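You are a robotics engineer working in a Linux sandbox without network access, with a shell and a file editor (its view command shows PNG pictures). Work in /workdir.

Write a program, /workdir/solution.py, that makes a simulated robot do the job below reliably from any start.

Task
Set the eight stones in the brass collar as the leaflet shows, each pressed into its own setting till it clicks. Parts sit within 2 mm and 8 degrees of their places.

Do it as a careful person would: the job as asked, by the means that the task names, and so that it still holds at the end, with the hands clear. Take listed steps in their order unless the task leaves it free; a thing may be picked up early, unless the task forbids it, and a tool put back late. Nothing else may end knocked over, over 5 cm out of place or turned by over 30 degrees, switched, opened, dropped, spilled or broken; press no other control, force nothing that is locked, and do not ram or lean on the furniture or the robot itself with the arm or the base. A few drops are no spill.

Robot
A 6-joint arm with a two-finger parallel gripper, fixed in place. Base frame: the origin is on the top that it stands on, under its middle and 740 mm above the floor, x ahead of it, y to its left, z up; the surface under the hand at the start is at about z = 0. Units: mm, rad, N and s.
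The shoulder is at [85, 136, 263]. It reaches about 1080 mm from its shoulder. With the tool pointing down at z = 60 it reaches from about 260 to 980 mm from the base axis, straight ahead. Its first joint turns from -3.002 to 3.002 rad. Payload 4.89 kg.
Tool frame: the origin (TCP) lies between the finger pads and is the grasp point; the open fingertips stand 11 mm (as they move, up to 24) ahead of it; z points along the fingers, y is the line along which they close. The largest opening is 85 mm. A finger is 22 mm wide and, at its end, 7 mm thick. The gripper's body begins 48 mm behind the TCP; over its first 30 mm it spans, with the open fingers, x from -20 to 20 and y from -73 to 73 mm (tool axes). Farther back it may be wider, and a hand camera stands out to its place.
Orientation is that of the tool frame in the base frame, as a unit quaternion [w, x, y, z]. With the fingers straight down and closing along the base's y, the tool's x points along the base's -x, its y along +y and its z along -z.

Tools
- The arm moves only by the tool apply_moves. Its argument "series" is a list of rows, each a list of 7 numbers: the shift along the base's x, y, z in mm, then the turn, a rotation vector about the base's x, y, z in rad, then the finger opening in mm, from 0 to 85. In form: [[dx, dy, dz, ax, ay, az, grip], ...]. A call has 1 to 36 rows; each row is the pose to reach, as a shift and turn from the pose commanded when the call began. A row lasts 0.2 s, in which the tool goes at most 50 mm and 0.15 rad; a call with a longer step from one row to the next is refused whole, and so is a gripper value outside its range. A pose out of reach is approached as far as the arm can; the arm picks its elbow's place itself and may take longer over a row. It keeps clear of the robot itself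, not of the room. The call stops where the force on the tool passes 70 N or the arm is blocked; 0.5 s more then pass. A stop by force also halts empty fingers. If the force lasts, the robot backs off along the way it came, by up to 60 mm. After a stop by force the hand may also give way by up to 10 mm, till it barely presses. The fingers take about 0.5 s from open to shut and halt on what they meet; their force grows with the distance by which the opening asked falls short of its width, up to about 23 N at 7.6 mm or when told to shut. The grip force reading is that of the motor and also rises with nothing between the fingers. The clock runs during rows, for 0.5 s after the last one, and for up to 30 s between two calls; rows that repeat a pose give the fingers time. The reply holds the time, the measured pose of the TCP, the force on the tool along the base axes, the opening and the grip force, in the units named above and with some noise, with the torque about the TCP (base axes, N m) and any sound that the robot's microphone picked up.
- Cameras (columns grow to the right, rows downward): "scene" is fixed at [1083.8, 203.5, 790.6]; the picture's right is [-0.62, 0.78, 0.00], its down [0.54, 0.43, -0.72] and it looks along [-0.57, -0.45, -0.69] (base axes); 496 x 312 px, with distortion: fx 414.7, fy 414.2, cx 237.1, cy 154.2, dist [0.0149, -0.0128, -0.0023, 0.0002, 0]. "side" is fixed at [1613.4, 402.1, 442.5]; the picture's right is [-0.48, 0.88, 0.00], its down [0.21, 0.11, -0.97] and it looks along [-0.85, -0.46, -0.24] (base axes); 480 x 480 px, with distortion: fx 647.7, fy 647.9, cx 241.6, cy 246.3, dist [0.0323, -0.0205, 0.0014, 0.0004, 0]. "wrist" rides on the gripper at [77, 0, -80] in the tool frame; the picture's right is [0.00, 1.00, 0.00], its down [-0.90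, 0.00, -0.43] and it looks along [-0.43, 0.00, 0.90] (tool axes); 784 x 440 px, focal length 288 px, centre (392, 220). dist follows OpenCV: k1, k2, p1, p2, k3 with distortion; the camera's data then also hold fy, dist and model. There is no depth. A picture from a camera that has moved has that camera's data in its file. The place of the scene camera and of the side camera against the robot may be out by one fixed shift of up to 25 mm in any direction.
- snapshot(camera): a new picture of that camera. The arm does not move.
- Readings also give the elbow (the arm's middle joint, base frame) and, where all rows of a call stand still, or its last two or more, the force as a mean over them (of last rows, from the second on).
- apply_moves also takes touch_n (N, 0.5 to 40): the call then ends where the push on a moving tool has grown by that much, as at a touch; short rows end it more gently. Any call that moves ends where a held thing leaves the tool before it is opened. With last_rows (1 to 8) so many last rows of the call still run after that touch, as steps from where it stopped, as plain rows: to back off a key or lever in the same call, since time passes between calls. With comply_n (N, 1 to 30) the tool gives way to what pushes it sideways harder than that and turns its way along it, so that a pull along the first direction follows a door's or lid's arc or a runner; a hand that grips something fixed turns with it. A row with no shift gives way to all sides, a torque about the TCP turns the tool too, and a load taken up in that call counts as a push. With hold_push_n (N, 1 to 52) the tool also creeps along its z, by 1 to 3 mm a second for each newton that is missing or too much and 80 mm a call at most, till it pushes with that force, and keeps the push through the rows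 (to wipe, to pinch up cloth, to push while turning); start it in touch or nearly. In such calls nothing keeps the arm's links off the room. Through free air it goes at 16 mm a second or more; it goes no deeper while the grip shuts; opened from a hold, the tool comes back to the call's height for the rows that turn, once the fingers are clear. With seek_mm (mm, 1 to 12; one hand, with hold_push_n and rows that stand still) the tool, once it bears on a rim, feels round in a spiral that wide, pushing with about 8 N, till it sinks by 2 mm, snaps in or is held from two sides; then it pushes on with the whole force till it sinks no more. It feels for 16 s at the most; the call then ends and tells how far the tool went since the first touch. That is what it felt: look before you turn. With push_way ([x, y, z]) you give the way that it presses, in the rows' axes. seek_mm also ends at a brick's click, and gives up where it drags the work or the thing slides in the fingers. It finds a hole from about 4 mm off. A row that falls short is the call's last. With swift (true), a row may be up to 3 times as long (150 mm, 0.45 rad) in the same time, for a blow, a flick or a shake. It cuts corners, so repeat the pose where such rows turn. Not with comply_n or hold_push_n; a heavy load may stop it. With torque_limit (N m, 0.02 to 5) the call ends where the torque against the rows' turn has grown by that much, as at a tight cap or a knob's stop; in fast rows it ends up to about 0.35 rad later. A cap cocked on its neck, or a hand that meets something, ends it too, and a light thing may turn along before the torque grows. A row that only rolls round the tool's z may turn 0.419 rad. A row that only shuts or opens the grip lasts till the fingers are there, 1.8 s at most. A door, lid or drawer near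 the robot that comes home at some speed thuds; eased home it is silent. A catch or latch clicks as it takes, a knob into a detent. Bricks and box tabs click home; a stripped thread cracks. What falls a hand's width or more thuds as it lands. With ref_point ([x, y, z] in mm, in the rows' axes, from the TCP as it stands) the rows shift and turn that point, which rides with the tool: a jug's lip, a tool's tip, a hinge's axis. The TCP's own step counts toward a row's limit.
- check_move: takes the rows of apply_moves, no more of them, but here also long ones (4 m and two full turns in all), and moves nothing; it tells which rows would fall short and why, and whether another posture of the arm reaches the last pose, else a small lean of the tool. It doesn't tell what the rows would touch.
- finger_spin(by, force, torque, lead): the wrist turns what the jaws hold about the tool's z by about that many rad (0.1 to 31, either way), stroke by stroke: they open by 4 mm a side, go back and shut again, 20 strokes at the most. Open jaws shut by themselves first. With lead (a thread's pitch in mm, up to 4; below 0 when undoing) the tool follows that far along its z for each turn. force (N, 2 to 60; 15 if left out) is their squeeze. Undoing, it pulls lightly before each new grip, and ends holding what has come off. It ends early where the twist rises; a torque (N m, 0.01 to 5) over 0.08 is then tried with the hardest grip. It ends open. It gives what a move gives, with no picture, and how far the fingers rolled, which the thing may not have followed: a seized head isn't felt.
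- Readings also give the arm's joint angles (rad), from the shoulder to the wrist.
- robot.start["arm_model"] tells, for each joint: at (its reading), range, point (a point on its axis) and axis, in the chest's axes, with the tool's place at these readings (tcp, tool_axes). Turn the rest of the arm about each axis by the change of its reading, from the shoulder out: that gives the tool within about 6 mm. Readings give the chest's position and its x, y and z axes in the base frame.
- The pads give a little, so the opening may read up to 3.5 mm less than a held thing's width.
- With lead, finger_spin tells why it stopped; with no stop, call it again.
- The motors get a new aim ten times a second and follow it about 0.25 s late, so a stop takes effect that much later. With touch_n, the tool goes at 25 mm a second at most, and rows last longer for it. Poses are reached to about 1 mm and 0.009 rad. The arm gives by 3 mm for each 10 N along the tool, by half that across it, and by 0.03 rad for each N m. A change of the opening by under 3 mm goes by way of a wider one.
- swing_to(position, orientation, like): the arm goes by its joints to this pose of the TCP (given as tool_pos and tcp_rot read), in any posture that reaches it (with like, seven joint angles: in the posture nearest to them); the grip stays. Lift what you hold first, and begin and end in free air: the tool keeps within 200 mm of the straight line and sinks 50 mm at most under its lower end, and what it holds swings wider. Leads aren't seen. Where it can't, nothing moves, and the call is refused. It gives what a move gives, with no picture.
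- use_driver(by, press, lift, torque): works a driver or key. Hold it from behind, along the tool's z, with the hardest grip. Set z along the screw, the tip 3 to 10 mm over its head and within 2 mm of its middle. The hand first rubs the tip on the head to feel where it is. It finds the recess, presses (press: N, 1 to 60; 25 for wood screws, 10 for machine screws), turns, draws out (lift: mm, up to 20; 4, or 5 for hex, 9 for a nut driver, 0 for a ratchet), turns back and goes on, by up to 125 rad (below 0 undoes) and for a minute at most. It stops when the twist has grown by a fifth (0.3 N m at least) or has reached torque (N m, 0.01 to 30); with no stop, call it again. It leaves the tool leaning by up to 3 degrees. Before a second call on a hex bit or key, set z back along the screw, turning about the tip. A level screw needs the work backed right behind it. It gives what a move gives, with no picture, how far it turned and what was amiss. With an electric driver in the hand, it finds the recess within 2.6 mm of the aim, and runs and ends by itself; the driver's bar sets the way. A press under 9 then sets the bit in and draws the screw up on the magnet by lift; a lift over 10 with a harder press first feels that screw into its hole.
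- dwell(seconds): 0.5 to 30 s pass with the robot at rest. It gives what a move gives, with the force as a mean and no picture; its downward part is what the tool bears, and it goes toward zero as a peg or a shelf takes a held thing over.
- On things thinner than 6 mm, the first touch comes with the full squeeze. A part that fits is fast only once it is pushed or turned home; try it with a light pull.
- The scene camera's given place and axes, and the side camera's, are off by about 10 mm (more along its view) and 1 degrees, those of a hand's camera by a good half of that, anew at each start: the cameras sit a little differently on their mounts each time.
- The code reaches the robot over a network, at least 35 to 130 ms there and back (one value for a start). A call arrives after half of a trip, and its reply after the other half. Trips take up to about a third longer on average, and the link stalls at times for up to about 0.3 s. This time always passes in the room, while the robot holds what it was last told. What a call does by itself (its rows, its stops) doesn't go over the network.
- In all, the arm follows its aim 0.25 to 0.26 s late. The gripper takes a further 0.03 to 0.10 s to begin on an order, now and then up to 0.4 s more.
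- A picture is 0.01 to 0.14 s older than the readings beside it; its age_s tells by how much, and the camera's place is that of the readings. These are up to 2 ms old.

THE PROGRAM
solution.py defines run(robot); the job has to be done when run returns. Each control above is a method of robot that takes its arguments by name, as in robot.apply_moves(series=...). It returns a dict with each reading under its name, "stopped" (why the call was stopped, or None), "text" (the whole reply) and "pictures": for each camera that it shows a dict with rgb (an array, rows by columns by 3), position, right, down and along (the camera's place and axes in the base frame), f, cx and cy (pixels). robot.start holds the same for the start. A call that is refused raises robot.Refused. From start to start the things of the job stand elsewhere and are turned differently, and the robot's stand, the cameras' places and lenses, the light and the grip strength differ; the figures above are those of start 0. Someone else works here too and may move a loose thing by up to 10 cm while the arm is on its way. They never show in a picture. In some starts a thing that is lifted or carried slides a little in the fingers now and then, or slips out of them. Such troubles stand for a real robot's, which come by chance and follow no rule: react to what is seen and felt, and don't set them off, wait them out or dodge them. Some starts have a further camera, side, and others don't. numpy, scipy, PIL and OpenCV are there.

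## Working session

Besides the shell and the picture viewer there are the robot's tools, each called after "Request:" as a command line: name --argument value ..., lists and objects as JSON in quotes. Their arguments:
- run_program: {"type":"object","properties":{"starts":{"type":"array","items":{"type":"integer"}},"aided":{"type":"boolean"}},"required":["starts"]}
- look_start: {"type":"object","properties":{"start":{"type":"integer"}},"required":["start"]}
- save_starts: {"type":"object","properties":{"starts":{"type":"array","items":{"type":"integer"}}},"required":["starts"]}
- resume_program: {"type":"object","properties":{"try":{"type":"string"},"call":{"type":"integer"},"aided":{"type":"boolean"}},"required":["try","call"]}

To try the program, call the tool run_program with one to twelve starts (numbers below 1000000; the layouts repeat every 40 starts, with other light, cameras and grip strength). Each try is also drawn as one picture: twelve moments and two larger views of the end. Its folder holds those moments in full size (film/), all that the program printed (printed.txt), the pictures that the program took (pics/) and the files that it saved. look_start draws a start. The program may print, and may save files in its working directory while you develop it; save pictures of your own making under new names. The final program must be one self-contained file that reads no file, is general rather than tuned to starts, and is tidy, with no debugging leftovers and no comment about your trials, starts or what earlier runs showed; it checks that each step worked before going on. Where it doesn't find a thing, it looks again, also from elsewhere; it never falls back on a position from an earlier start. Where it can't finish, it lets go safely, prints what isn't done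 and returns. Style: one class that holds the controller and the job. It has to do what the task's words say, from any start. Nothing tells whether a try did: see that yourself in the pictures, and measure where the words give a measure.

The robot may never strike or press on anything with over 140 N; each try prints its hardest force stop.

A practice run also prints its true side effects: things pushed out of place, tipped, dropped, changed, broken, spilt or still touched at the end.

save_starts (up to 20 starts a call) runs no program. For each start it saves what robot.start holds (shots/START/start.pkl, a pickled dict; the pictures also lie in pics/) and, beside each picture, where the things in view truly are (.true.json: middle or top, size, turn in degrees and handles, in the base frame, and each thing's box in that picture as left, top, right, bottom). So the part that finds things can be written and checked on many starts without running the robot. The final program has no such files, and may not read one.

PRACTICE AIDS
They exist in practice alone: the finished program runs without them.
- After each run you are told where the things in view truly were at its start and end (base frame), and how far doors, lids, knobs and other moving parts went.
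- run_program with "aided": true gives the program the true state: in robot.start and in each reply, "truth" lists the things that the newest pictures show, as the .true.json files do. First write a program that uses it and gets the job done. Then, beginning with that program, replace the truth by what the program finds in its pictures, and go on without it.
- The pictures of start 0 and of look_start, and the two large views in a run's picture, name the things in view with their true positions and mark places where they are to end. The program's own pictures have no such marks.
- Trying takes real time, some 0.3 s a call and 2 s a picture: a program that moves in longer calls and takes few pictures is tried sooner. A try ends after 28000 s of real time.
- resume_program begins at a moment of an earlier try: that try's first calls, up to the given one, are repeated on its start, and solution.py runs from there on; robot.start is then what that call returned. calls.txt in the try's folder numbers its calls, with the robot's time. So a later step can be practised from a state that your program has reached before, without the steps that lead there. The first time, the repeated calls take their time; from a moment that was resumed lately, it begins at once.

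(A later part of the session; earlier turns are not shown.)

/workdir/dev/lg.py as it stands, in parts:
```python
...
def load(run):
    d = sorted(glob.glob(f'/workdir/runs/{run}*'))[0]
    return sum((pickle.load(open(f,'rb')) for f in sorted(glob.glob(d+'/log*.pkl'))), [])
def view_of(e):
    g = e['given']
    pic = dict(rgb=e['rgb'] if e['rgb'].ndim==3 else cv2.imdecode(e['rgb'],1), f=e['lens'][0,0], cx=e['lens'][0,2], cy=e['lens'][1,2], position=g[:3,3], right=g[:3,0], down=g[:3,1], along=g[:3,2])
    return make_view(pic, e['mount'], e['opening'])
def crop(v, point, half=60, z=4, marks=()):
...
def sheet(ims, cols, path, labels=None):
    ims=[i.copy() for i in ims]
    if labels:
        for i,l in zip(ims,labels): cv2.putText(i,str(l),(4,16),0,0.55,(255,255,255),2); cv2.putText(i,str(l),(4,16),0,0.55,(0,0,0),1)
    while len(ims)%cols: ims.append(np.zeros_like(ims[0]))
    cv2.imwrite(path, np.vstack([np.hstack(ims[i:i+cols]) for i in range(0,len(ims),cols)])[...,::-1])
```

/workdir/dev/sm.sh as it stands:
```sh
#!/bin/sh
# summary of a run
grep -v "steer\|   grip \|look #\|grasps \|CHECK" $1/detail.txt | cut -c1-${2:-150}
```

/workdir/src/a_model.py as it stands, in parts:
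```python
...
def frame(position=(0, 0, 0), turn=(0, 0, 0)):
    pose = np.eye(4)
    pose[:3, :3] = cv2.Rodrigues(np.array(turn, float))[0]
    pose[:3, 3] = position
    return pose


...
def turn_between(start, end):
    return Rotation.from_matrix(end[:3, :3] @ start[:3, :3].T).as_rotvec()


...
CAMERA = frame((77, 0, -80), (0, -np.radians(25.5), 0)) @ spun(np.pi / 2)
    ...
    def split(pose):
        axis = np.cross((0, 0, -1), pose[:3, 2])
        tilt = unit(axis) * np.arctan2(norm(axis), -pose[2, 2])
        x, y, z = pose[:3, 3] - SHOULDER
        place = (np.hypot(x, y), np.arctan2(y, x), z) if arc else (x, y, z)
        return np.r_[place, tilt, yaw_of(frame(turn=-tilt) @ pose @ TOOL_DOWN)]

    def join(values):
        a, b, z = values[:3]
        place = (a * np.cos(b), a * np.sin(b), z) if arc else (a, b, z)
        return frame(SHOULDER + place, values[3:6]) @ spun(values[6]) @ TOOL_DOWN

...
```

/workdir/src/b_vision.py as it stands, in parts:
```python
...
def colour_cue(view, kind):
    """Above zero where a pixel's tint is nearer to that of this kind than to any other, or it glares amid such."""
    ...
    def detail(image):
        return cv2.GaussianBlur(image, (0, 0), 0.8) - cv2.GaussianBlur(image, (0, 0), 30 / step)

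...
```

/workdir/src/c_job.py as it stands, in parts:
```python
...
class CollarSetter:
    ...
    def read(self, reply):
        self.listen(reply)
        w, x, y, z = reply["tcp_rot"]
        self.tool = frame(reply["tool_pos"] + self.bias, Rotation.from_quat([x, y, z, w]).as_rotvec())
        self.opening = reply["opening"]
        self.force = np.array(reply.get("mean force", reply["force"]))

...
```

```bash
cd /workdir; sh dev/sm.sh runs/018_start7 190 | grep -v "heard None stop stopped in row .: the force on the tool changed\|ASIDE"
```

```text
10 mount [-4.23 -2.43  0.65] [-4.36 -1.9  -1.03] collar [387.9 -319.9 16.8 yaw -45.0 tilt 0.0]
leaflet [298.8 -442.9 0.4 yaw -40.5 tilt 0.0] 215.0 [24.0 -150.0 0.0 yaw 4.5 tilt 0.0] [('lapis', [567.0, -692.0], 0.67), ('turquoise', [572.0, -317.0], 0.74), ('amber', [250.0, -234.0], 0.6
== FLIP turquoise 0
      MEASURE turquoise tilt 0 q 0.94 0.1s
      refit turquoise n=2 [571.3 -315.6 0.0 yaw 135.2 tilt 0.0] q 0.93 (free z 0.8 tilt 0 q 0.93) | err [ 0.3  0.4 -0.5] tilt 0
      refit turquoise n=3 [571.3 -315.6 0.0 yaw 135.3 tilt 0.0] q 0.93 (free z 0.7 tilt 0 q 0.92) | err [ 0.3  0.4 -0.5] tilt 0
   t=46.4 PICK cost 3.5 ready True cramped False lean 0 tilt 0
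   t=55.0 held [ 7.32  0.   27.52] op 30.1 width 29.6
      aside lean 0
== FLIP turquoise 1
      MEASURE turquoise tilt 1 q 0.97 0.1s
      WAY [19.2] [tilt 1 z 20.3 q [1.   0.97 0.97]] [tilt 179 z 16.9 q [1.   0.97 0.86]]
      refit turquoise n=2 [356.1 -351.4 19.2 yaw 135.1 tilt 0.0] q 0.94 (free z 20.4 tilt 1 q 0.97) | err [ 0.1 -0.4 -0.3] tilt 0
      refit turquoise n=3 [356.1 -351.2 19.2 yaw 135.3 tilt 0.0] q 0.94 (free z 20.1 tilt 1 q 0.96) | err [ 0.1 -0.2 -0.3] tilt 0
   t=74.9 PICK cost 65.6 ready False cramped False lean 41 tilt 180
   t=85.7 held [ 6.81  0.   16.22] op 40.0 width 39.7
      aside lean 49
== FLIP turquoise 2
      MEASURE turquoise tilt 1 q 0.89 0.1s
      WAY [19.2] [tilt 0 z 22.8 q [0.91 0.89 0.87]] [tilt 179 z 19.5 q [0.89 0.91 0.86]]
      refit turquoise n=2 [372.5 -368.8 32.8 yaw -49.0 tilt 179.3] q 0.87 (free z 19.5 tilt 179 q 0.87) | err [0.6 0.2 0.3] tilt 180
== t=104.6 turquoise clicks 0
      MEASURE turquoise tilt 1 q 0.88 0.1s
      WAY [19.2] [tilt 0 z 22.8 q [0.97 0.88 0.86]] [tilt 179 z 19.4 q [0.94 0.89 0.78]]
      refit turquoise n=2 [372.5 -368.7 32.8 yaw -49.1 tilt 179.5] q 0.87 (free z 19.5 tilt 180 q 0.87) | err [0.5 0.3 0.3] tilt 180
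      refit turquoise n=3 [372.3 -368.6 32.6 yaw -48.7 tilt 178.6] q 0.84 (free z 19.3 tilt 179 q 0.84) | err [0.5 0.3 0.1] tilt 180
   t=114.3 PICK cost 66.1 ready False cramped False lean 41 tilt 179
      pick failed: op 48.2 width 39.7 off [ 0.05 -0.34  5.15]
Trouble: the arm fell short of its aim
== t=119.4 turquoise clicks 0
      MEASURE turquoise tilt 1 q 0.88 0.1s
      WAY [19.2] [tilt 0 z 22.3 q [0.87 0.93 0.83]] [tilt 179 z 19.1 q [0.89 0.93 0.81]]
      refit turquoise n=2 [372.7 -368.8 32.4 yaw -49.8 tilt 178.7] q 0.87 (free z 19.1 tilt 179 q 0.87) | err [ 0.8  0.1 -0.1] tilt 180
      refit turquoise n=3 [372.8 -368.9 32.4 yaw -49.6 tilt 179.7] q 0.63 (free z 19.2 tilt 180 q 0.63) | err [ 0.8  0.  -0.1] tilt 180
   t=135.4 PICK cost 65.5 ready False cramped False lean 41 tilt 180
   t=143.5 held [ 5.64 -0.   14.95] op 40.3 width 39.7
      aside lean 48
== t=153.2 turquoise clicks 0
      MEASURE turquoise tilt 6 q 0.12 tilt 89 q 0.72 1.1s
      WAY [19.2] [tilt 5 z 30.1 q [0.14 0.68 0.3 ]] [tilt 175 z 26.5 q [0.13 0.56 0.28]] [tilt 90 z 19.4 q [0.76 0.78 0.76]] [tilt 88 z 19.6 q [0.41 0.8  0.72]]
      refit turquoise n=2 [351.1 -347.0 34.4 yaw -113.9 tilt 90.3] q 0.69 (free z 19.4 tilt 90 q 0.69) | err [ 1.2 -0.4  0.3] tilt 90
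      refit turquoise n=3 [351.3 -347.1 34.3 yaw -110.5 tilt 89.9] q 0.64 (free z 19.4 tilt 90 q 0.64) | err [ 1.3 -0.5  0.3] tilt 90
   t=166.9 PICK cost 21.4 ready False cramped False lean 42 tilt 90
   t=173.8 held [ 4.63  0.   21.17] op 40.1 width 39.7
      aside lean 49
== t=183.1 turquoise clicks 0
      MEASURE turquoise tilt 1 q 0.89 0.1s
      WAY [19.2] [tilt 0 z 19.5 q [0.93 0.89 0.78]] [tilt 178 z 15.7 q [0.92 0.89 0.52]]
      refit turquoise n=2 [357.6 -351.1 19.2 yaw -10.8 tilt 0.0] q 0.89 (free z 19.3 tilt 1 q 0.90) | err [ 0.6 -0.1 -0.3] tilt 0
      refit turquoise n=3 [357.6 -351.1 19.2 yaw -11.0 tilt 0.0] q 0.90 (free z 19.8 tilt 1 q 0.89) | err [ 0.6 -0.1 -0.3] tilt 0
   t=203.0 PICK cost 0.0 ready True cramped False lean 0 tilt 0
   t=210.4 held [-0.01  0.   27.19] op 29.9 width 29.6
      HOLD turquoise True moved [-0.24  0.   -0.  ] turn 0.9 q 0.65
      collar [388.0 -319.9 16.8 yaw -45.0 tilt 0.0] moved [[0.1, -0.0], [0.0, -0.0], [0.1, 0.0]]
   t=232.5 heard snap stop  z 53.5 F [-1.6, -0.2, 2.4] op 0.0
   t=233.7 PRESS turquoise -> True
== FLIP amber 0
      MEASURE amber tilt 1 q 0.99 0.2s
      refit amber n=2 [248.7 -231.7 0.0 yaw 51.7 tilt 0.0] q 0.98 (free z 1.1 tilt 1 q 0.99) | err [ 0.7  0.3 -0.5] tilt 0
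      refit amber n=3 [248.7 -231.6 0.0 yaw 51.6 tilt 0.0] q 0.89 (free z 0.8 tilt 1 q 0.92) | err [ 0.7  0.4 -0.5] tilt 0
   t=247.8 PICK cost 0.0 ready True cramped False lean 0 tilt 0
   t=257.2 held [-3.56  0.   28.2 ] op 21.6 width 21.7
      aside lean 0
== FLIP amber 1
      MEASURE amber tilt 3 q 0.93 0.2s
      WAY [19.2] [tilt 3 z 19.2 q [1.   0.93 0.77]] [tilt 176 z 15.9 q [0.99 0.94 0.73]]
      refit amber n=2 [355.8 -350.2 19.2 yaw 51.1 tilt 0.0] q 0.94 (free z 18.8 tilt 3 q 0.92) | err [-0.2 -0.2 -0.3] tilt 0
      refit amber n=3 [356.2 -350.3 19.2 yaw 50.9 tilt 0.0] q 0.60 (free z 19.5 tilt 2 q 0.72) | err [ 0.2 -0.3 -0.3] tilt 0
   t=277.3 PICK cost 59.3 ready False cramped False lean 41 tilt 180
   t=286.5 held [ 5.26  0.   15.99] op 28.2 width 27.6
      aside lean 49
== FLIP amber 2
      MEASURE amber tilt 0 q 0.50 tilt 146 q 0.62 2.8s
      WAY [19.2] [tilt 1 z 21.7 q [0.91 0.88 0.51]] [tilt 179 z 18.7 q [0.93 0.83 0.57]] [tilt 151 z 14.7 q [0.8  0.64 0.41]] [tilt 24 z 16.9 q [0.8  0.6  0.37]]
      refit amber n=2 [342.5 -342.6 32.0 yaw 135.2 tilt 178.7] q 0.86 (free z 18.7 tilt 179 q 0.86) | err [ 0.4 -0.5 -0.5] tilt 180
== t=309.1 amber clicks 1
      MEASURE amber tilt 6 q 0.41 tilt 146 q 0.62 2.8s
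      WAY [19.2] [tilt 1 z 21.7 q [0.87 0.9  0.59]] [tilt 178 z 18.6 q [0.96 0.89 0.71]] [tilt 159 z 16.0 q [0.88 0.68 0.37]] [tilt 20 z 17.9 q [0.86 0.66 0.36]]
      refit amber n=2 [342.5 -342.4 31.9 yaw 135.7 tilt 178.3] q 0.88 (free z 18.6 tilt 178 q 0.88) | err [ 0.4 -0.4 -0.6] tilt 180
      refit amber n=3 [342.5 -342.6 32.1 yaw 135.8 tilt 178.2] q 0.61 (free z 18.8 tilt 178 q 0.61) | err [ 0.4 -0.5 -0.4] tilt 180
   t=322.7 PICK cost 59.8 ready False cramped False lean 41 tilt 178
   t=330.4 held [ 5.47  0.   15.65] op 27.9 width 27.6
      aside lean 50
== t=340.0 amber clicks 1
      MEASURE amber tilt 10 q 0.22 tilt 151 q 0.56 2.8s
      WAY [19.2] [tilt 13 z 7.8 q [0.43 0.21 0.22]] [tilt 170 z 8.0 q [0.3 0.2 0.3]] [tilt 162 z 15.6 q [0.69 0.58 0.33]] [tilt 13 z 18.9 q [0.72 0.59 0.39]]
      refit amber n=2 [373.9 -350.2 21.6 yaw 9.3 tilt 0.0] q 0.82 (free z 21.5 tilt 5 q 0.79) | err [ 0.9 -0.2  2.1] tilt 180 WRONG
      refit amber n=3 [374.2 -350.3 22.5 yaw 10.6 tilt 0.0] q 0.81 (free z 22.6 tilt 2 q 0.69) | err [ 1.2 -0.3  3. ] tilt 180 WRONG
   t=363.4 PICK cost 0.0 ready True cramped False lean 0 tilt 0
   t=373.5 held [-3.77  0.   27.45] op 21.6 width 21.7
      HOLD amber True moved [ 0.6  -0.08  0.  ] turn -1.4 q 0.81
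      collar [387.7 -320.5 16.8 yaw -45.2 tilt 0.0] moved [[-0.1, -0.7], [-0.4, -0.7], [-0.1, -0.4]]
      HOLD amber True moved [ 0.02 -0.01  0.  ] turn -0.2 q 0.85
      collar [387.5 -320.4 16.8 yaw -45.2 tilt 0.0] moved [[-0.2, 0.1], [-0.2, 0.1], [-0.2, 0.1]]
      aside lean 0
== t=399.0 amber clicks 1
      MEASURE amber tilt 1 q 0.92 0.2s
      WAY [19.2] [tilt 1 z 22.2 q [0.74 0.94 0.69]] [tilt 178 z 19.4 q [0.81 0.89 0.83]]
      refit amber n=2 [356.3 -350.4 33.0 yaw 134.1 tilt 178.9] q 0.86 (free z 19.7 tilt 179 q 0.86) | err [ 0.4 -0.5  0.5] tilt 180
      refit amber n=3 [356.2 -350.3 32.4 yaw 134.4 tilt 177.9] q 0.62 (free z 19.1 tilt 178 q 0.62) | err [ 0.4 -0.3 -0.1] tilt 180
   t=410.5 PICK cost 60.1 ready False cramped False lean 41 tilt 178
   t=421.3 held [ 6.54 -0.   16.5 ] op 28.1 width 27.6
      aside lean 50
== t=430.6 amber clicks 1
      MEASURE amber tilt 2 q 0.88 0.2s
      WAY [19.2] [tilt 1 z 21.9 q [0.88 0.89 0.71]] [tilt 178 z 19.3 q [0.94 0.88 0.82]]
      refit amber n=2 [355.4 -333.2 32.8 yaw 117.7 tilt 177.8] q 0.92 (free z 19.5 tilt 178 q 0.92) | err [ 0.6 -0.4  0.3] tilt 180
      refit amber n=3 [355.3 -333.2 32.4 yaw 118.5 tilt 177.2] q 0.80 (free z 19.1 tilt 177 q 0.80) | err [ 0.6 -0.3 -0.1] tilt 180
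   t=443.2 PICK cost 61.3 ready False cramped False lean 41 tilt 177
   t=454.6 held [ 7.62  0.16 17.01] op 27.3 width 27.2
      aside lean 51
== t=463.7 amber clicks 1
      MEASURE amber tilt 1 q 0.98 0.2s
      WAY [19.2] [tilt 1 z 20.2 q [1.   0.88 0.98]] [tilt 178 z 17.1 q [1.   0.82 0.92]]
      refit amber n=2 [368.4 -360.6 19.2 yaw -25.1 tilt 0.0] q 0.97 (free z 20.1 tilt 1 q 0.98) | err [ 0.4 -0.6 -0.3] tilt 0
      refit amber n=3 [368.5 -360.5 19.2 yaw -25.2 tilt 0.0] q 0.66 (free z 20.3 tilt 0 q 0.89) | err [ 0.5 -0.5 -0.3] tilt 0
   t=479.1 PICK cost 0.0 ready True cramped False lean 0 tilt 0
   t=487.7 held [-4.36 -0.   27.97] op 21.5 width 21.7
      HOLD amber True moved [-0.37  0.05  0.  ] turn -0.5 q 0.84
      collar [387.8 -320.1 16.8 yaw -45.0 tilt 0.0] moved [[0.1, 0.5], [0.5, 0.5], [0.1, 0.1]]
   t=512.2 PRESS amber -> False
Trouble: the amber stone did not click
== t=512.9 amber clicks 1
      MEASURE amber tilt 5 q 0.50 tilt 38 q 0.54 2.5s
      WAY [20.2 16.4] [tilt 0 z 19.4 q [0.41 0.59 0.77]] [tilt 179 z 16.6 q [0.34 0.57 0.67]] [tilt 35 z 13.5 q [0.52 0.43 0.34]] [tilt 146 z 12.9 q [0.59 0.51 0.32]]
      refit amber n=2 [449.9 -257.6 20.2 yaw -43.5 tilt 0.0] q 0.44 (free z 19.9 tilt 1 q 0.41) | err [-0.1 -0.6  2.7] tilt 0
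      refit amber n=3 [449.9 -257.7 20.2 yaw -43.8 tilt 0.0] q 0.42 (free z 20.2 tilt 2 q 0.48) | err [-0.1 -0.7  2.7] tilt 0
   t=527.6 PICK cost 0.0 ready True cramped False lean 0 tilt 0
   t=537.8 held [-3.84 -0.   28.63] op 21.8 width 21.7
      HOLD amber True moved [ 0.24 -0.14  0.  ] turn 0.8 q 0.48
      collar [387.4 -320.2 16.8 yaw -45.0 tilt 0.0] moved [[-0.4, -0.1], [-0.4, -0.1], [-0.4, -0.1]]
   t=548.0 heard snap stop  z 47.2 F [-1.2, 0.4, 1.1] op 21.8
== FLIP coral 0
      MEASURE coral tilt 1 q 0.97 0.1s
      refit coral n=2 [467.3 -125.7 0.0 yaw 22.4 tilt 0.0] q 0.96 (free z 1.1 tilt 1 q 0.97) | err [ 0.3  0.3 -0.5] tilt 0
      refit coral n=3 [467.3 -125.6 0.0 yaw 22.5 tilt 0.0] q 0.73 (free z 1.2 tilt 1 q 0.78) | err [ 0.3  0.3 -0.5] tilt 0
   t=559.1 PICK cost 0.1 ready True cramped False lean 0 tilt 0
   t=568.5 held [-0.09  0.   28.24] op 24.0 width 23.6
      aside lean 0
== FLIP coral 1
      MEASURE coral tilt 2 q 0.90 0.1s
      WAY [19.2] [tilt 1 z 20.1 q [0.98 0.89 0.93]] [tilt 178 z 16.2 q [0.96 0.9  0.68]]
      refit coral n=2 [356.6 -348.8 19.2 yaw 22.5 tilt 0.0] q 0.84 (free z 20.3 tilt 2 q 0.90) | err [ 0.6  0.2 -0.3] tilt 0
      refit coral n=3 [356.5 -348.9 19.2 yaw 22.7 tilt 0.0] q 0.84 (free z 20.0 tilt 0 q 0.90) | err [ 0.5  0.1 -0.3] tilt 0
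   t=587.6 PICK cost 60.8 ready False cramped False lean 41 tilt 180
   t=598.4 held [ 5.58  0.   15.97] op 27.4 width 27.3
      aside lean 48
== FLIP coral 2
      MEASURE coral tilt 9 q 0.14 tilt 92 q 0.77 1.2s
      WAY [19.2] [tilt 8 z 25.3 q [0.1  0.71 0.24]] [tilt 174 z 23.6 q [0.11 0.72 0.3 ]] [tilt 92 z 20.2 q [0.82 0.91 0.61]] [tilt 93 z 19.7 q [0.32 0.9  0.67]]
      refit coral n=2 [350.1 -348.0 32.5 yaw -97.0 tilt 91.5] q 0.76 (free z 20.5 tilt 92 q 0.76) | err [0.5 0.2 1.3] tilt 90
      refit coral n=3 [350.1 -348.1 32.3 yaw -97.1 tilt 91.5] q 0.49 (free z 20.2 tilt 92 q 0.49) | err [0.5 0.1 1.1] tilt 90
   t=620.7 PICK cost 18.6 ready False cramped False lean 41 tilt 88
   t=628.2 held [ 5.96  0.   22.93] op 27.4 width 27.3
      aside lean 47
== FLIP coral 3
      MEASURE coral tilt 4 q 0.69 tilt 154 q 0.67 1.2s
      WAY [19.2] [tilt 2 z 22.8 q [0.86 0.78 0.72]] [tilt 179 z 19.4 q [0.84 0.79 0.78]] [tilt 177 z 18.8 q [0.82 0.78 0.82]] [tilt 21 z 17.0 q [0.76 0.57 0.36]]
      refit coral n=2 [357.7 -348.2 31.8 yaw -99.0 tilt 177.0] q 0.78 (free z 18.4 tilt 177 q 0.78) | err [ 0.5  0.1 -0.7] tilt 180
== t=648.4 coral clicks 2
      MEASURE coral tilt 4 q 0.69 tilt 153 q 0.62 1.2s
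      WAY [19.2] [tilt 2 z 22.9 q [0.86 0.73 0.71]] [tilt 180 z 19.6 q [0.88 0.77 0.79]] [tilt 179 z 19.5 q [0.88 0.74 0.8 ]] [tilt 13 z 19.2 q [0.6  0.48 0.32]]
      refit coral n=2 [357.7 -348.1 32.1 yaw -98.3 tilt 177.4] q 0.72 (free z 18.8 tilt 177 q 0.72) | err [ 0.5  0.2 -0.4] tilt 180
      refit coral n=3 [357.3 -347.8 32.6 yaw -98.6 tilt 179.3] q 0.60 (free z 19.5 tilt 179 q 0.60) | err [0.3 0.2 0.1] tilt 180
   t=659.7 PICK cost 61.1 ready False cramped False lean 41 tilt 179
   t=669.1 held [ 4.91 -0.   16.48] op 27.6 width 27.3
      aside lean 49
== t=678.0 coral clicks 2
      MEASURE coral tilt 7 q 0.12 tilt 90 q 0.82 1.1s
      WAY [19.2] [tilt 5 z 25.4 q [0.11 0.59 0.33]] [tilt 175 z 22.1 q [0.13 0.61 0.4 ]] [tilt 89 z 20.0 q [0.82 0.9  0.61]] [tilt 89 z 20.3 q [0.3  0.82 0.64]]
      refit coral n=2 [362.6 -350.2 32.0 yaw 79.8 tilt 89.2] q 0.74 (free z 20.2 tilt 89 q 0.74) | err [ 0.2 -0.   1.1] tilt 90
      refit coral n=3 [362.7 -350.3 31.2 yaw 79.7 tilt 89.0] q 0.70 (free z 19.3 tilt 89 q 0.70) | err [ 0.3 -0.2  0.3] tilt 90
   t=691.5 PICK cost 18.6 ready False cramped False lean 41 tilt 89
   t=699.9 held [ 4.06 -0.   22.33] op 27.5 width 27.3
      aside lean 47
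== t=708.8 coral clicks 2
      MEASURE coral tilt 2 q 0.77 0.1s
      WAY [19.2] [tilt 2 z 20.3 q [0.88 0.74 0.94]] [tilt 179 z 16.6 q [0.9  0.73 0.7 ]]
      refit coral n=2 [357.9 -349.2 19.2 yaw 19.6 tilt 0.0] q 0.76 (free z 20.5 tilt 1 q 0.76) | err [ 0.9 -0.2 -0.3] tilt 0
      refit coral n=3 [357.8 -349.2 19.2 yaw 19.7 tilt 0.0] q 0.74 (free z 20.9 tilt 1 q 0.70) | err [ 0.8 -0.2 -0.3] tilt 0
   t=722.0 PICK cost 0.1 ready True cramped False lean 0 tilt 0
   t=731.1 held [ 0.13  0.   27.56] op 23.9 width 23.6
      HOLD coral True moved [-0.13 -0.12 -0.  ] turn -0.6 q 0.78
      collar [389.0 -319.0 16.8 yaw -44.8 tilt 0.0] moved [[1.4, 1.4], [1.7, 1.3], [1.4, 1.1]]
   t=754.1 heard snap stop  z 53.5 F [-0.3, -0.3, 0.5] op 0.1
   t=755.3 PRESS coral -> True
== FLIP lapis 0
      MEASURE lapis tilt 0 q 0.92 0.1s
      refit lapis n=2 [567.2 -691.5 0.0 yaw 47.9 tilt 0.0] q 0.94 (free z 0.7 tilt 0 q 0.91) | err [ 1.2 -0.5 -0.5] tilt 0
      refit lapis n=3 [567.2 -691.4 0.0 yaw 47.9 tilt 0.0] q 0.87 (free z 1.3 tilt 0 q 0.91) | err [ 1.2 -0.4 -0.5] tilt 0
   t=767.2 PICK cost 13.8 ready False cramped False lean 17 tilt 0
   t=776.5 held [-8.56  0.   28.18] op 20.1 width 19.5
      aside lean 17
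== FLIP lapis 1
      MEASURE lapis tilt 2 q 0.92 0.1s
      WAY [19.2] [tilt 3 z 20.1 q [0.94 0.96 0.9 ]] [tilt 177 z 16.8 q [0.93 0.92 0.59]]
      refit lapis n=2 [356.8 -349.3 19.2 yaw 48.3 tilt 0.0] q 0.93 (free z 20.4 tilt 3 q 0.93) | err [ 0.8 -0.3 -0.3] tilt 0
      refit lapis n=3 [356.8 -349.2 19.2 yaw 48.4 tilt 0.0] q 0.68 (free z 19.7 tilt 0 q 0.72) | err [ 0.8 -0.2 -0.3] tilt 0
   t=796.0 PICK cost 55.5 ready False cramped False lean 41 tilt 180
   t=806.6 held [ 5.47  0.   16.8 ] op 20.1 width 19.5
      aside lean 48
== FLIP lapis 2
      MEASURE lapis tilt 7 q 0.31 tilt 92 q 0.90 1.3s
      WAY [19.2] [tilt 8 z 19.7 q [0.38 0.79 0.58]] [tilt 174 z 16.5 q [0.33 0.82 0.69]] [tilt 92 z 20.5 q [0.91 0.98 0.91]] [tilt 90 z 20.6 q [0.36 0.83 0.89]]
      refit lapis n=2 [350.5 -350.0 30.7 yaw -88.6 tilt 91.6] q 0.90 (free z 20.7 tilt 92 q 0.90) | err [-0.   0.4  1.6] tilt 90
      refit lapis n=3 [350.3 -350.1 30.6 yaw -88.7 tilt 91.6] q 0.79 (free z 20.6 tilt 92 q 0.79) | err [-0.2  0.2  1.4] tilt 90
   t=829.2 PICK cost 16.3 ready False cramped False lean 41 tilt 88
   t=838.5 held [ 5.42  0.   22.56] op 19.9 width 19.5
      aside lean 47
== FLIP lapis 3
      MEASURE lapis tilt 3 q 0.69 tilt 145 q 0.74 1.4s
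      WAY [19.2] [tilt 2 z 23.1 q [0.98 0.7  0.52]] [tilt 177 z 19.6 q [0.71 0.67 0.98]] [tilt 147 z 15.2 q [0.76 0.73 0.62]] [tilt 33 z 16.5 q [0.76 0.72 0.63]]
      refit lapis n=2 [355.7 -349.4 33.2 yaw -131.7 tilt 179.5] q 0.69 (free z 20.2 tilt 179 q 0.69) | err [-0.2 -0.3  0.7] tilt 180
== t=858.5 lapis clicks 3
      MEASURE lapis tilt 3 q 0.80 0.1s
      WAY [19.2] [tilt 6 z 21.8 q [0.88 0.73 0.54]] [tilt 179 z 20.1 q [0.91 0.62 0.66]]
      refit lapis n=2 [355.9 -349.6 33.0 yaw -132.8 tilt 179.1] q 0.81 (free z 19.9 tilt 179 q 0.81) | err [-0.2 -0.5  0.5] tilt 180
      refit lapis n=3 [355.7 -349.7 32.7 yaw -132.5 tilt 177.5] q 0.74 (free z 19.4 tilt 178 q 0.74) | err [-0.  -0.6  0.2] tilt 180
   t=869.5 PICK cost 56.3 ready False cramped False lean 41 tilt 178
   t=878.0 held [ 5.46 -0.   15.59] op 19.9 width 19.5
      aside lean 51
== t=887.0 lapis clicks 3
      MEASURE lapis tilt 9 q 0.38 tilt 89 q 0.89 1.3s
      WAY [19.2] [tilt 19 z 20.7 q [0.34 0.67 0.47]] [tilt 172 z 19.8 q [0.38 0.63 0.43]] [tilt 88 z 20.3 q [0.88 0.97 0.81]] [tilt 91 z 20.8 q [0.41 0.83 0.87]]
      refit lapis n=2 [363.1 -348.9 30.5 yaw 92.9 tilt 88.4] q 0.89 (free z 20.7 tilt 88 q 0.89) | err [ 0.6 -0.1  1.6] tilt 90
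      refit lapis n=3 [363.0 -348.9 29.8 yaw 93.5 tilt 88.0] q 0.87 (free z 20.0 tilt 88 q 0.87) | err [ 0.5 -0.   1. ] tilt 90
   t=900.5 PICK cost 16.4 ready False cramped False lean 41 tilt 88
   t=910.1 held [ 5.67  0.   22.47] op 20.2 width 19.5
      aside lean 46
== t=919.0 lapis clicks 3
      MEASURE lapis tilt 3 q 0.97 0.1s
      WAY [19.2] [tilt 4 z 20.2 q [0.96 0.97 0.98]] [tilt 175 z 16.7 q [0.97 0.73 0.57]]
      refit lapis n=2 [358.5 -349.1 19.2 yaw 47.1 tilt 0.0] q 0.94 (free z 20.6 tilt 3 q 0.97) | err [ 0.5 -0.1 -0.3] tilt 0
      refit lapis n=3 [358.4 -349.1 19.2 yaw 47.2 tilt 0.0] q 0.82 (free z 20.9 tilt 3 q 0.91) | err [ 0.4 -0.1 -0.3] tilt 0
   t=931.6 PICK cost 0.2 ready True cramped False lean 0 tilt 0
   t=940.5 held [ 0.24  0.   28.37] op 20.1 width 19.5
      HOLD lapis True moved [ 0.26  0.03 -0.  ] turn 0.9 q 0.56
      collar [388.8 -319.1 16.8 yaw -44.7 tilt 0.0] moved [[-0.2, -0.0], [-0.1, -0.0], [-0.2, -0.1]]
   t=956.7 heard snap stop  z 45.0 F [1.3, -1.0, -0.1] op 20.1
== FLIP jade 0
      MEASURE jade tilt 4 q 0.74 tilt 175 q 0.82 0.7s
      WAY [0. 4.] [tilt 2 z 4.3 q [0.88 0.7  0.87]] [tilt 178 z 2.0 q [0.89 0.81 0.83]] [tilt 178 z 2.0 q [0.91 0.82 0.86]] [tilt 2 z 4.3 q [0.86 0.72 0.86]]
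      refit jade n=2 [271.6 -162.4 15.2 yaw -88.7 tilt 177.5] q 0.77 (free z 1.9 tilt 177 q 0.77) | err [ 0.7 -0.1 -2.3] tilt 0 WRONG
== t=969.2 jade clicks 4
      MEASURE jade tilt 3 q 0.77 0.0s
      WAY [0. 4.] [tilt 2 z 4.3 q [0.87 0.79 0.92]] [tilt 179 z 2.0 q [0.91 0.83 0.91]]
      refit jade n=2 [271.1 -162.5 4.0 yaw -4.4 tilt 0.0] q 0.72 (free z 4.6 tilt 3 q 0.77) | err [ 0.1 -0.5 -0.5] tilt 0
      refit jade n=3 [271.2 -162.5 4.0 yaw -3.8 tilt 0.0] q 0.76 (free z 4.9 tilt 2 q 0.78) | err [ 0.2 -0.5 -0.5] tilt 0
   t=983.6 PICK cost 22.9 ready False cramped False lean 9 tilt 0
   t=997.3 held [-4.41  0.   30.33] op 17.7 width 17.6
      aside lean 8
== t=1005.3 jade clicks 4
      MEASURE jade tilt 1 q 0.88 0.0s
      WAY [19.2] [tilt 3 z 19.7 q [0.87 0.96 0.98]] [tilt 178 z 17.1 q [0.9  0.96 0.79]]
      refit jade n=2 [357.9 -349.7 19.2 yaw 7.6 tilt 0.0] q 0.89 (free z 20.4 tilt 0 q 0.86) | err [ 0.9  0.3 -0.3] tilt 0
      refit jade n=3 [357.9 -349.7 19.2 yaw 5.6 tilt 0.0] q 0.86 (free z 20.5 tilt 0 q 0.86) | err [ 0.9  0.3 -0.3] tilt 0
   t=1015.5 PICK cost 0.0 ready True cramped False lean 0 tilt 0
   t=1023.5 held [-0.67  0.   28.1 ] op 17.2 width 17.6
      HOLD jade True moved [-0.11  0.    0.  ] turn 0.1 q 0.82
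      collar [388.6 -319.0 16.8 yaw -44.7 tilt 0.0] moved [[-0.2, 0.1], [-0.2, 0.1], [-0.2, 0.1]]
   t=1045.2 heard snap stop  z 53.7 F [0.1, -0.7, 3.1] op 0.0
   t=1046.4 PRESS jade -> True
All eight stones are set.
END t 1049.6 clicks 5 looks 157
```

```bash
cd /workdir; cat > dev/u10.py <<'E'
"""how the collar moved (in its own frame) after each insertion"""
import re,sys,glob,numpy as np
np.set_printoptions(suppress=True, precision=1, linewidth=200)
res={}
for f in sorted(sum((glob.glob(f'/workdir/runs/{a}*/detail.txt') for a in sys.argv[1:]),[])):
    prev=None; kind='cal'; last=None; how=''
    for l in open(f):
        m=re.search(r'HOLD (\w+)',l)
        if m: cur=m.group(1)
        if 'heard snap' in l: how+='p' if float(re.search(r'op ([-\d.]+)',l).group(1))<3 else 'd'
        if '-> False' in l: how+='X'
        m=re.search(r'collar \[([-\d.]+) ([-\d.]+) ([-\d.]+) yaw ([-\d.]+)',l)
        if m:
            x,y,z,a=map(float,m.groups()); a=np.radians(a)
            if prev is not None:
                R=np.array([[np.cos(a),np.sin(a)],[-np.sin(a),np.cos(a)]]); d=R@(np.array([x,y])-prev[:2])
                res.setdefault(kind,[]).append((f.split('/')[3],cur,d,np.degrees(a-prev[2]),how))
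                kind=cur
            prev=np.array([x,y,a]); how=''
for k,v in res.items():
    print('==',k,'mean',np.mean([r[2] for r in v],0),'sd',np.std([r[2] for r in v],0), ' '.join(r[4] or '-' for r in v))
    if '-v' in sys.argv:
        for r in v: print('   ',r[0],r[1],r[2],round(r[3],1),r[4])
E
python3 dev/u10.py 012 013 014 015 016 017 018 -v
```

```text
== cal mean [-0.1  0. ] sd [0.2 0.1] - - - - - - -
    015_start0 turquoise [0. 0.] -0.1 
    015_start13 turquoise [-0.3 -0. ] 0.0 
    015_start30 turquoise [-0.1  0.1] 0.0 
    015_start31 turquoise [-0.2  0. ] 0.0 
    017_start2 turquoise [-0.3  0.1] 0.0 
    017_start7 turquoise [0.1 0. ] 0.0 
    018_start7 turquoise [0.1 0.1] 0.0 
== turquoise mean [ 0.2 -0.5] sd [0.2 0.3] d d d p d d p
    015_start0 coral [ 0.6 -0.4] 0.0 d
    015_start13 amber [0.1 0.1] 0.0 d
    015_start30 amber [ 0.3 -0.7] -0.1 d
    015_start31 amber [ 0.2 -0.3] 0.0 p
    017_start2 amber [ 0.1 -0.5] 0.0 d
    017_start7 amber [ 0.1 -0.9] 0.0 d
    018_start7 amber [ 0.2 -0.6] -0.2 p
== coral mean [-0.1  0.1] sd [0.4 0.3] d d d d p p d d d d p
    015_start0 coral [-0.4  0.7] -0.1 d
    015_start0 lapis [ 0.3 -0.2] 0.0 d
    015_start13 coral [0.2 0.2] 0.0 d
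    015_start13 lapis [ 0.1 -0. ] 0.1 d
    015_start30 coral [-0.6  0.6] 0.4 p
    015_start30 lapis [-0.7 -0. ] -0.4 p
    015_start31 coral [-0.5  0. ] 0.0 d
    015_start31 lapis [0.1 0.2] 0.1 d
    017_start2 lapis [-0.1 -0.1] 0.0 d
    017_start7 lapis [0.5 0.2] 0.1 d
    018_start7 lapis [-0.1 -0.2] 0.1 p
== lapis mean [ 0.  -0.1] sd [0.4 0.3] d d d d d - - d d - - - - - - d d d
    015_start0 lapis [ 0.  -0.3] 0.1 d
    015_start0 jade [-0.9 -0.2] 0.2 d
    015_start13 lapis [1.  0.1] -0.2 d
    015_start13 jade [ 0.1 -0.9] -0.0 d
    015_start30 lapis [ 0.6 -0.9] 0.3 d
    015_start30 lapis [-0.1 -0.1] 0.0 
    015_start30 lapis [0.1 0.2] 0.0 
    015_start30 jade [0. 0.] 0.0 d
    015_start31 lapis [ 0.3 -0.2] 0.0 d
    015_start31 lapis [0.1 0.1] 0.0 
    015_start31 lapis [-0.  -0.2] 0.0 
    015_start31 lapis [-0.2  0.1] -0.1 
    015_start31 lapis [ 0.3 -0.2] 0.0 
    015_start31 lapis [-0.2  0.1] 0.1 
    015_start31 jade [-0.1 -0.2] -0.1 
    017_start2 jade [-0.1 -0.1] -0.1 d
    017_start7 jade [0.1 0.2] 0.1 d
    018_start7 jade [-0.2 -0.1] 0.0 d
== jade mean [0.4 0.1] sd [0.5 0.3] d d p d
    015_start0 jade [0.3 0.1] 0.0 d
    015_start13 jade [-0.1 -0.4] -0.1 d
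    015_start30 jade [1.2 0.5] 0.0 p
    015_start31 jade [0.  0.3] 0.1 d
== amber mean [-0.1  0.5] sd [0.2 0.7] d d d d d - - X d
    015_start13 coral [-0.3  0.5] 0.2 d
    015_start30 coral [0.1 0.1] 0.0 d
    015_start31 coral [-0.2  0.2] 0.0 d
    017_start2 coral [0.1 0.8] 0.2 d
    017_start7 coral [-0.2  1.3] -0.1 d
    018_start7 amber [-0.2 -0.1] 0.0 
    018_start7 amber [0.  0.4] 0.2 
    018_start7 amber [-0.2 -0.4] 0.0 X
    018_start7 coral [0.3 2. ] 0.2 d
```

```bash
cd /workdir; grep -n "t=479.1" -A75 runs/018_start7/detail.txt | grep -v CHECK | cut -c1-150; grep -n "t=114.3" -B8 -A8 runs/018_start7/detail.txt | cut -c1-220
```

```text
294:    look #75 t=479.1 approach/set_stone tool [ 367.2  -360.6    77.86]
295-      refit amber n=3 [368.5 -360.5 19.2 yaw -25.2 tilt 0.0] q 0.66 (free z 20.3 tilt 0 q 0.89) | err [ 0.5 -0.5 -0.3] tilt 0
296-      grasps 250 best cost 0.0 ready True open 8.0 lean 0 0.3s
297:   t=479.1 PICK cost 0.0 ready True cramped False lean 0 tilt 0
298-        grip 18.2 -> 21.5 z 47.2 F [-0.06  0.    0.01]
299-        grip 12.5 -> 21.5 z 47.2 F [-0.25  0.04 -0.06]
300-   t=487.7 held [-4.36 -0.   27.97] op 21.5 width 21.7
301-    look #76 t=491.8 insert/set_stone tool [ 448.77 -257.     60.6 ]
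302-      HOLD amber True moved [-0.37  0.05  0.  ] turn -0.5 q 0.84
303-      collar [387.8 -320.1 16.8 yaw -45.0 tilt 0.0] moved [[0.1, 0.5], [0.5, 0.5], [0.1, 0.1]]
304-        steer off [-0.21  0.82  6.72] aim [-0.83 -1.7   0.37] F [ 0.6  0.3 -0.7]
305-        steer off [-0.31  0.72  5.32] aim [-0.72 -2.11 -0.63] F [ 0.1 -0.2 -0.1]
306-        steer off [0.49 0.62 4.92] aim [-0.57 -2.47 -1.63] F [ 1.   0.3 -0.3]
307-        steer off [ 0.39 -0.38  3.62] aim [-0.81 -2.78 -2.63] F [ 0.1 -0.6 -0.5]
308-        steer off [-0.61 -0.28  2.12] aim [-1.01 -2.6  -3.63] F [0.5 0.8 0.1]
309-        steer off [ 0.29 -0.48  0.92] aim [-0.7  -2.46 -4.63] F [-0.7  0.7 -0.8]
310-        grip 31.7 -> 31.4 z 45.7 F [-0.08  0.1  -0.02]
311-        steer off [0.04 1.38 9.05] aim [-0.57 -1.09  2.  ] F [-0.2  0.5 -0.1]
312-        steer off [-0.16  0.48  7.85] aim [-0.59 -1.78  1.  ] F [-0.1 -0.3 -0.6]
313-        steer off [-0.16  0.38  6.75] aim [-0.52 -2.02  0.  ] F [ 0.4  0.1 -0.4]
314-        steer off [-0.16  0.18  5.75] aim [-0.44 -2.2  -1.  ] F [-0.7  0.1 -0.6]
315-        steer off [-0.36 -0.42  4.35] aim [-0.44 -2.2  -2.  ] F [-0.5  0.2 -0.2]
316-        steer off [ 0.74 -0.52  3.95] aim [-0.26 -1.99 -3.  ] F [ 0.4 -0.7 -0.5]
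317-        steer off [0.04 0.48 2.55] aim [-0.63 -1.73 -4.  ] F [0.1 0.2 0.3]
318-        steer off [0.44 0.28 1.45] aim [-0.65 -1.97 -5.  ] F [ 0.5 -0.6 -0.1]
319-        steer off [-0.46  0.48  0.75] aim [-0.88 -2.11 -6.  ] F [-0.3 -0.8  0.5]
320-   t=512.2 PRESS amber -> False
321-Trouble: the amber stone did not click
322-== t=512.9 amber clicks 1
323-    look #77 t=514.9 look_at/inspect tool [ 487.69 -213.3   108.02]
324-    look #78 t=518.1 look_at/look_aslant tool [ 408.42 -236.86   90.88]
325-      MEASURE amber tilt 5 q 0.50 tilt 38 q 0.54 2.5s
326-    look #79 t=522.8 look_at/look_aslant tool [ 390.07 -233.91   70.77]
327-      WAY [20.2 16.4] [tilt 0 z 19.4 q [0.41 0.59 0.77]] [tilt 179 z 16.6 q [0.34 0.57 0.67]] [tilt 35 z 13.5 q [0.52 0.43 0.34]] [tilt 146 z 12.9
328-      refit amber n=2 [449.9 -257.6 20.2 yaw -43.5 tilt 0.0] q 0.44 (free z 19.9 tilt 1 q 0.41) | err [-0.1 -0.6  2.7] tilt 0
329-      grasps 287 best cost 0.6 ready True open 8.0 lean 0 0.9s
330-    look #80 t=527.6 approach/set_stone tool [ 448.35 -257.57   79.4 ]
331-      refit amber n=3 [449.9 -257.7 20.2 yaw -43.8 tilt 0.0] q 0.42 (free z 20.2 tilt 2 q 0.48) | err [-0.1 -0.7  2.7] tilt 0
332-      grasps 287 best cost 0.0 ready True open 8.0 lean 0 0.9s
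333-   t=527.6 PICK cost 0.0 ready True cramped False lean 0 tilt 0
334-        grip 18.2 -> 21.8 z 48.8 F [-0.02 -0.01  0.22]
335-        grip 12.8 -> 21.8 z 48.8 F [ 0.1  -0.09  0.15]
336-   t=537.8 held [-3.84 -0.   28.63] op 21.8 width 21.7
337-    look #81 t=541.0 insert/set_stone tool [ 449.05 -257.47   60.95]
338-      HOLD amber True moved [ 0.24 -0.14  0.  ] turn 0.8 q 0.48
339-      collar [387.4 -320.2 16.8 yaw -45.0 tilt 0.0] moved [[-0.4, -0.1], [-0.4, -0.1], [-0.4, -0.1]]
340-        steer off [0.2  0.33 6.71] aim [-0.72 -2.35  0.3 ] F [-0.3 -1.   0. ]
341-        steer off [0.2  0.13 5.41] aim [-0.82 -2.52 -0.7 ] F [ 0.2 -0.3 -0.1]
342-        steer off [0.1  0.13 4.81] aim [-0.82 -2.52 -1.7 ] F [ 0.2  0.5 -0.6]
343-        steer off [-0.   -0.37  3.61] aim [-0.82 -2.52 -2.7 ] F [-0.3  1.4 -0.1]
344-        steer off [0.1  0.23 3.11] aim [-0.82 -2.34 -3.7 ] F [0.7 0.2 0.8]
345-   t=548.0 heard snap stop  z 47.2 F [-1.2, 0.4, 1.1] op 21.8
346-        steer off [0.3  0.13 2.01] aim [-0.82 -2.34 -4.7 ] F [-1.2  0.4  1.1]
347-        grip 31.7 -> 31.8 z 47.4 F [ 0.01 -0.14  0.03]
348-== FLIP coral 0
349-    look #82 t=553.8 look_at/inspect tool [502.57 -82.78  99.23]
350-    look #83 t=556.2 look_at/look_aslant tool [ 421.86 -129.35   71.36]
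351-      MEASURE coral tilt 1 q 0.97 0.1s
352-      refit coral n=2 [467.3 -125.7 0.0 yaw 22.4 tilt 0.0] q 0.96 (free z 1.1 tilt 1 q 0.97) | err [ 0.3  0.3 -0.5] tilt 0
353-      grasps 256 best cost 0.1 ready True open 8.0 lean 0 0.4s
354-    look #84 t=559.1 approach/set_stone tool [ 469.26 -120.92   58.44]
355-      refit coral n=3 [467.3 -125.6 0.0 yaw 22.5 tilt 0.0] q 0.73 (free z 1.2 tilt 1 q 0.78) | err [ 0.3  0.3 -0.5] tilt 0
356-      grasps 257 best cost 0.1 ready True open 8.0 lean 0 0.5s
357-   t=559.1 PICK cost 0.1 ready True cramped False lean 0 tilt 0
358-        grip 20.1 -> 24.0 z 28.2 F [-0.36  0.03  0.01]
359-        grip 15.0 -> 24.0 z 28.2 F [ 0.04 -0.06  0.05]
360-   t=568.5 held [-0.09  0.   28.24] op 24.0 width 23.6
361-   t=568.5 ASIDE
362-   t=574.9 heard None stop stopped in row 6: the force on the tool changed by as much a z 47.3 F [0.6, -0.3, 0.4] op 24.0
363-        grip 34.0 -> 34.1 z 47.1 F [-0.18 -0.01 -0.01]
364-      aside lean 0
365-== FLIP coral 1
366-    look #85 t=579.7 look_at/inspect tool [ 405.17 -322.04  110.52]
367-    look #86 t=582.0 look_at/look_aslant tool [ 315.26 -359.86   84.  ]
368-      MEASURE coral tilt 2 q 0.90 0.1s
369-    look #87 t=585.0 look_at/look_aslant tool [ 293.53 -334.09   63.5 ]
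370-      WAY [19.2] [tilt 1 z 20.1 q [0.98 0.89 0.93]] [tilt 178 z 16.2 q [0.96 0.9  0.68]]
371-      refit coral n=2 [356.6 -348.8 19.2 yaw 22.5 tilt 0.0] q 0.84 (free z 20.3 tilt 2 q 0.90) | err [ 0.6  0.2 -0.3] tilt 0
372-      grasps 259 best cost 61.0 ready False open 8.0 lean 41 0.4s
56-== t=104.6 turquoise clicks 0
57-    look #21 t=107.1 look_at/inspect tool [ 419.88 -407.97   98.64]
58-    look #22 t=109.3 look_at/look_aslant tool [ 346.39 -337.16   89.43]
59-      MEASURE turquoise tilt 1 q 0.88 0.1s
60-    look #23 t=111.6 look_at/look_aslant tool [ 332.05 -323.46   69.8 ]
61-      WAY [19.2] [tilt 0 z 22.8 q [0.97 0.88 0.86]] [tilt 179 z 19.4 q [0.94 0.89 0.78]]
62-      refit turquoise n=2 [372.5 -368.7 32.8 yaw -49.1 tilt 179.5] q 0.87 (free z 19.5 tilt 180 q 0.87) | err [0.5 0.3 0.3] tilt 180
63-      grasps 251 best cost 66.0 ready False open 8.0 lean 41 0.3s
64:    look #24 t=114.3 approach/set_stone tool [ 370.07 -366.29   77.39]
65-      refit turquoise n=3 [372.3 -368.6 32.6 yaw -48.7 tilt 178.6] q 0.84 (free z 19.3 tilt 179 q 0.84) | err [0.5 0.3 0.1] tilt 180
66-      grasps 251 best cost 66.1 ready False open 8.0 lean 41 0.3s
67:   t=114.3 PICK cost 66.1 ready False cramped False lean 41 tilt 179
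68-      pick failed: op 48.2 width 39.7 off [ 0.05 -0.34  5.15]
69-Trouble: the arm fell short of its aim
70-== t=119.4 turquoise clicks 0
71-    look #25 t=122.0 look_at/inspect tool [ 413.78 -409.03   91.94]
72-    look #26 t=124.2 look_at/look_aslant tool [ 347.5  -332.8    83.03]
73-      MEASURE turquoise tilt 1 q 0.88 0.1s
74-    look #27 t=126.4 look_at/look_aslant tool [ 334.57 -316.87   62.04]
75-      WAY [19.2] [tilt 0 z 22.3 q [0.87 0.93 0.83]] [tilt 179 z 19.1 q [0.89 0.93 0.81]]
```

```bash
cd /workdir; for r in 018_start7 017_start7 017_start2 015_start30; do echo $r; grep -A1 "collar \[.*moved" runs/$r/detail.txt | grep steer | cut -c1-90; done; grep -n "t=430.6" -A22 runs/018_start7/detail.txt | cut -c1-150;  cat runs/018_start7/calls.txt | head -3
```

```text
018_start7
        steer off [ 0.34 -0.07  5.42] aim [-0.14 -1.38  6.17] F [-0.2  0.2 -0.2]
        steer off [-0.36  0.34  5.62] aim [ 0.13 -0.17  5.5 ] F [ 0.2 -0.5 -0.1]
        steer off [0.14 0.34 5.83] aim [-0.66 -0.73  5.06] F [-1.1  0.2  0.1]
        steer off [-0.21  0.82  6.72] aim [-0.83 -1.7   0.37] F [ 0.6  0.3 -0.7]
        steer off [0.2  0.33 6.71] aim [-0.72 -2.35  0.3 ] F [-0.3 -1.   0. ]
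        steer off [-0.34  0.05  6.09] aim [-1.44 -2.65  5.66] F [ 1.  -0.2 -0.6]
        steer off [-0.17 -0.01  5.44] aim [-1.65 -1.88  5.09] F [-0.7  0.3  0.3]
        steer off [0.1  0.29 5.46] aim [-1.4  -1.45  6.02] F [0.3 0.  0.2]
017_start7
        steer off [ 0.08 -0.14  5.44] aim [0.01 0.8  6.17] F [-0.4  0.2  0. ]
        steer off [ 0.09 -0.39  5.15] aim [-0.15  0.1   5.5 ] F [ 0.4 -0.6 -0.6]
        steer off [-0.39  0.03  4.32] aim [-1.19 -0.51  5.84] F [ 0.1 -0.4 -0.8]
        steer off [1.12 0.11 6.01] aim [-0.01 -0.16  5.5 ] F [-0.3 -0.2 -0.8]
        steer off [0.34 0.35 4.81] aim [0.6  0.31 5.7 ] F [0.  0.1 0.2]
017_start2
        steer off [-0.07  0.15  5.24] aim [ 0.08 -0.23  5.5 ] F [-0.5  0.5  0.3]
        steer off [0.43 0.33 4.45] aim [-0.16 -0.12  5.5 ] F [-0.7  0.  -0.8]
        steer off [-0.08 -0.33  5.46] aim [0.  0.  5.5] F [0.7 1.1 0. ]
        steer off [-0.24 -0.29  4.73] aim [0.07 0.19 5.5 ] F [-0.6 -0.8  0.1]
        steer off [-0.07 -0.61  5.25] aim [-0.89 -0.2   5.49] F [0.8 0.1 0.8]
015_start30
        steer off [-0.08 -0.19  5.53] aim [ 0.47 -0.08  5.69] F [-0.8  0.2 -0.5]
        steer off [-0.24  0.7   6.76] aim [0.96 0.92 6.74] F [-0.5 -0.6  0.1]
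        steer off [-0.23 -0.95  4.75] aim [-0.14 -0.07  5.5 ] F [-0.1 -0.8 -1.3]
        steer off [ 0.14 -0.67  6.08] aim [0.03 0.23 5.5 ] F [ 0.  -0.3  0.3]
        steer off [ 0.44 -0.23  6.16] aim [-0.22  0.11  5.5 ] F [-0.6  0.   0.1]
        steer off [-0.48  0.09  5.2 ] aim [-0.17 -0.03  4.8 ] F [-0.2 -0.2 -0.9]
        steer off [-0.05 -0.25  7.29] aim [0.  0.  5.5] F [ 0.4 -0.1 -0.1]
        steer off [-0.05  0.12  6.15] aim [ 0.17 -0.16  5.5 ] F [-0.6  0.2 -0.1]
        steer off [ 0.19 -0.12  5.31] aim [ 0.56 -0.51  5.42] F [ 0.4 -0.6  0.3]
        steer off [-0.61 -0.39  5.22] aim [-0.61 -0.49  4.98] F [ 0.9 -0.4 -0.4]
263:== t=430.6 amber clicks 1
264-    look #66 t=434.2 look_at/inspect tool [ 399.37 -387.82  121.93]
265-    look #67 t=435.9 look_at/inspect tool [ 396.9  -373.83   93.16]
266-    look #68 t=438.1 look_at/look_aslant tool [ 331.09 -299.25   85.57]
267-      MEASURE amber tilt 2 q 0.88 0.2s
268-    look #69 t=440.5 look_at/look_aslant tool [ 314.74 -284.46   63.98]
269-      WAY [19.2] [tilt 1 z 21.9 q [0.88 0.89 0.71]] [tilt 178 z 19.3 q [0.94 0.88 0.82]]
270-      refit amber n=2 [355.4 -333.2 32.8 yaw 117.7 tilt 177.8] q 0.92 (free z 19.5 tilt 178 q 0.92) | err [ 0.6 -0.4  0.3] tilt 180
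271-      grasps 263 best cost 60.3 ready False open 8.0 lean 41 0.3s
272-        CHECK would fall short: row 7 (row 7: the arm would meet the robot's body; short by 9.0 mm and 0.0 rad; no clear posture reaches the last 
273-        CHECK would fall short: row 7 (row 7: the arm would meet the robot's body; short by 9.0 mm and 0.0 rad; no clear posture reaches the last 
274-        CHECK would fall short: row 8 (row 8: the arm would meet the robot's body; short by 9.0 mm and 0.0 rad; no clear posture reaches the last 
275-    look #70 t=443.2 approach/set_stone tool [ 354.16 -330.34   71.91]
276-      refit amber n=3 [355.3 -333.2 32.4 yaw 118.5 tilt 177.2] q 0.80 (free z 19.1 tilt 177 q 0.80) | err [ 0.6 -0.3 -0.1] tilt 180
277-      grasps 262 best cost 60.5 ready False open 8.0 lean 41 0.3s
278-   t=443.2 PICK cost 61.3 ready False cramped False lean 41 tilt 177
279-        grip 23.7 -> 27.3 z 50.2 F [ 0.23 -0.17  0.07]
280-        grip 18.3 -> 27.3 z 50.2 F [-0.13 -0.2   0.18]
281-   t=454.6 held [ 7.62  0.16 17.01] op 27.3 width 27.2
282-   t=454.6 ASIDE
283-        grip 37.3 -> 36.8 z 43.9 F [ 0.13  0.07 -0.02]
284-      aside lean 51
285-== t=463.7 amber clicks 1
1 3.2 s check_move
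2 7.8 s apply_moves
3 8.6 s apply_moves
```

```bash
cd /workdir; python3 - <<'E'
exec(open('/workdir/dev/lg.py').read())
np.set_printoptions(suppress=True, precision=3, linewidth=220)
import pickle
ds=[]
for k in range(40):
    s=pickle.load(open(f'shots/{k}/start.pkl','rb')); p=s['pictures']['wrist']
    axes=np.array([p['right'],p['down'],p['along']],float).T; given=frame(p['position'],Rotation.from_matrix(axes).as_rotvec())
    w,x,y,z=s['tcp_rot']; tool=frame(s['tool_pos'],Rotation.from_quat([x,y,z,w]).as_rotvec())
    d=inv(tool)@given@inv(CAMERA); ds.append(np.r_[d[:3,3],turn_between(np.eye(4),d)*1000,p['f']])
ds=np.array(ds); print(ds.mean(0)); print(ds.std(0))
L=load('018_start7')
ims=[];lab=[]
for i,e in enumerate(L):
    if 341<e['t']<356 or 310<e['t']<319:
        v=view_of(e); t=[t for t in e['truth'] if 'amber' in t['name']][0]
        ims.append(crop(v,t['centre'],60,2)); lab.append(f"{i} {e['t']}")
        c=colour_cue(v,'amber'); v2=SimpleNamespace(**vars(v)); v2.rgb=np.dstack([(c*600+128).clip(0,255)]*3)
        ims.append(crop(v2,t['centre'],60,2)); lab.append('cue')
sheet(ims,6,'dev/o.png',lab)
E
```

```text
[ -0.057  -0.015  -0.073   0.208   0.394   0.461 287.5  ]
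[0.299 0.357 0.218 0.765 0.804 1.018 0.   ]
```

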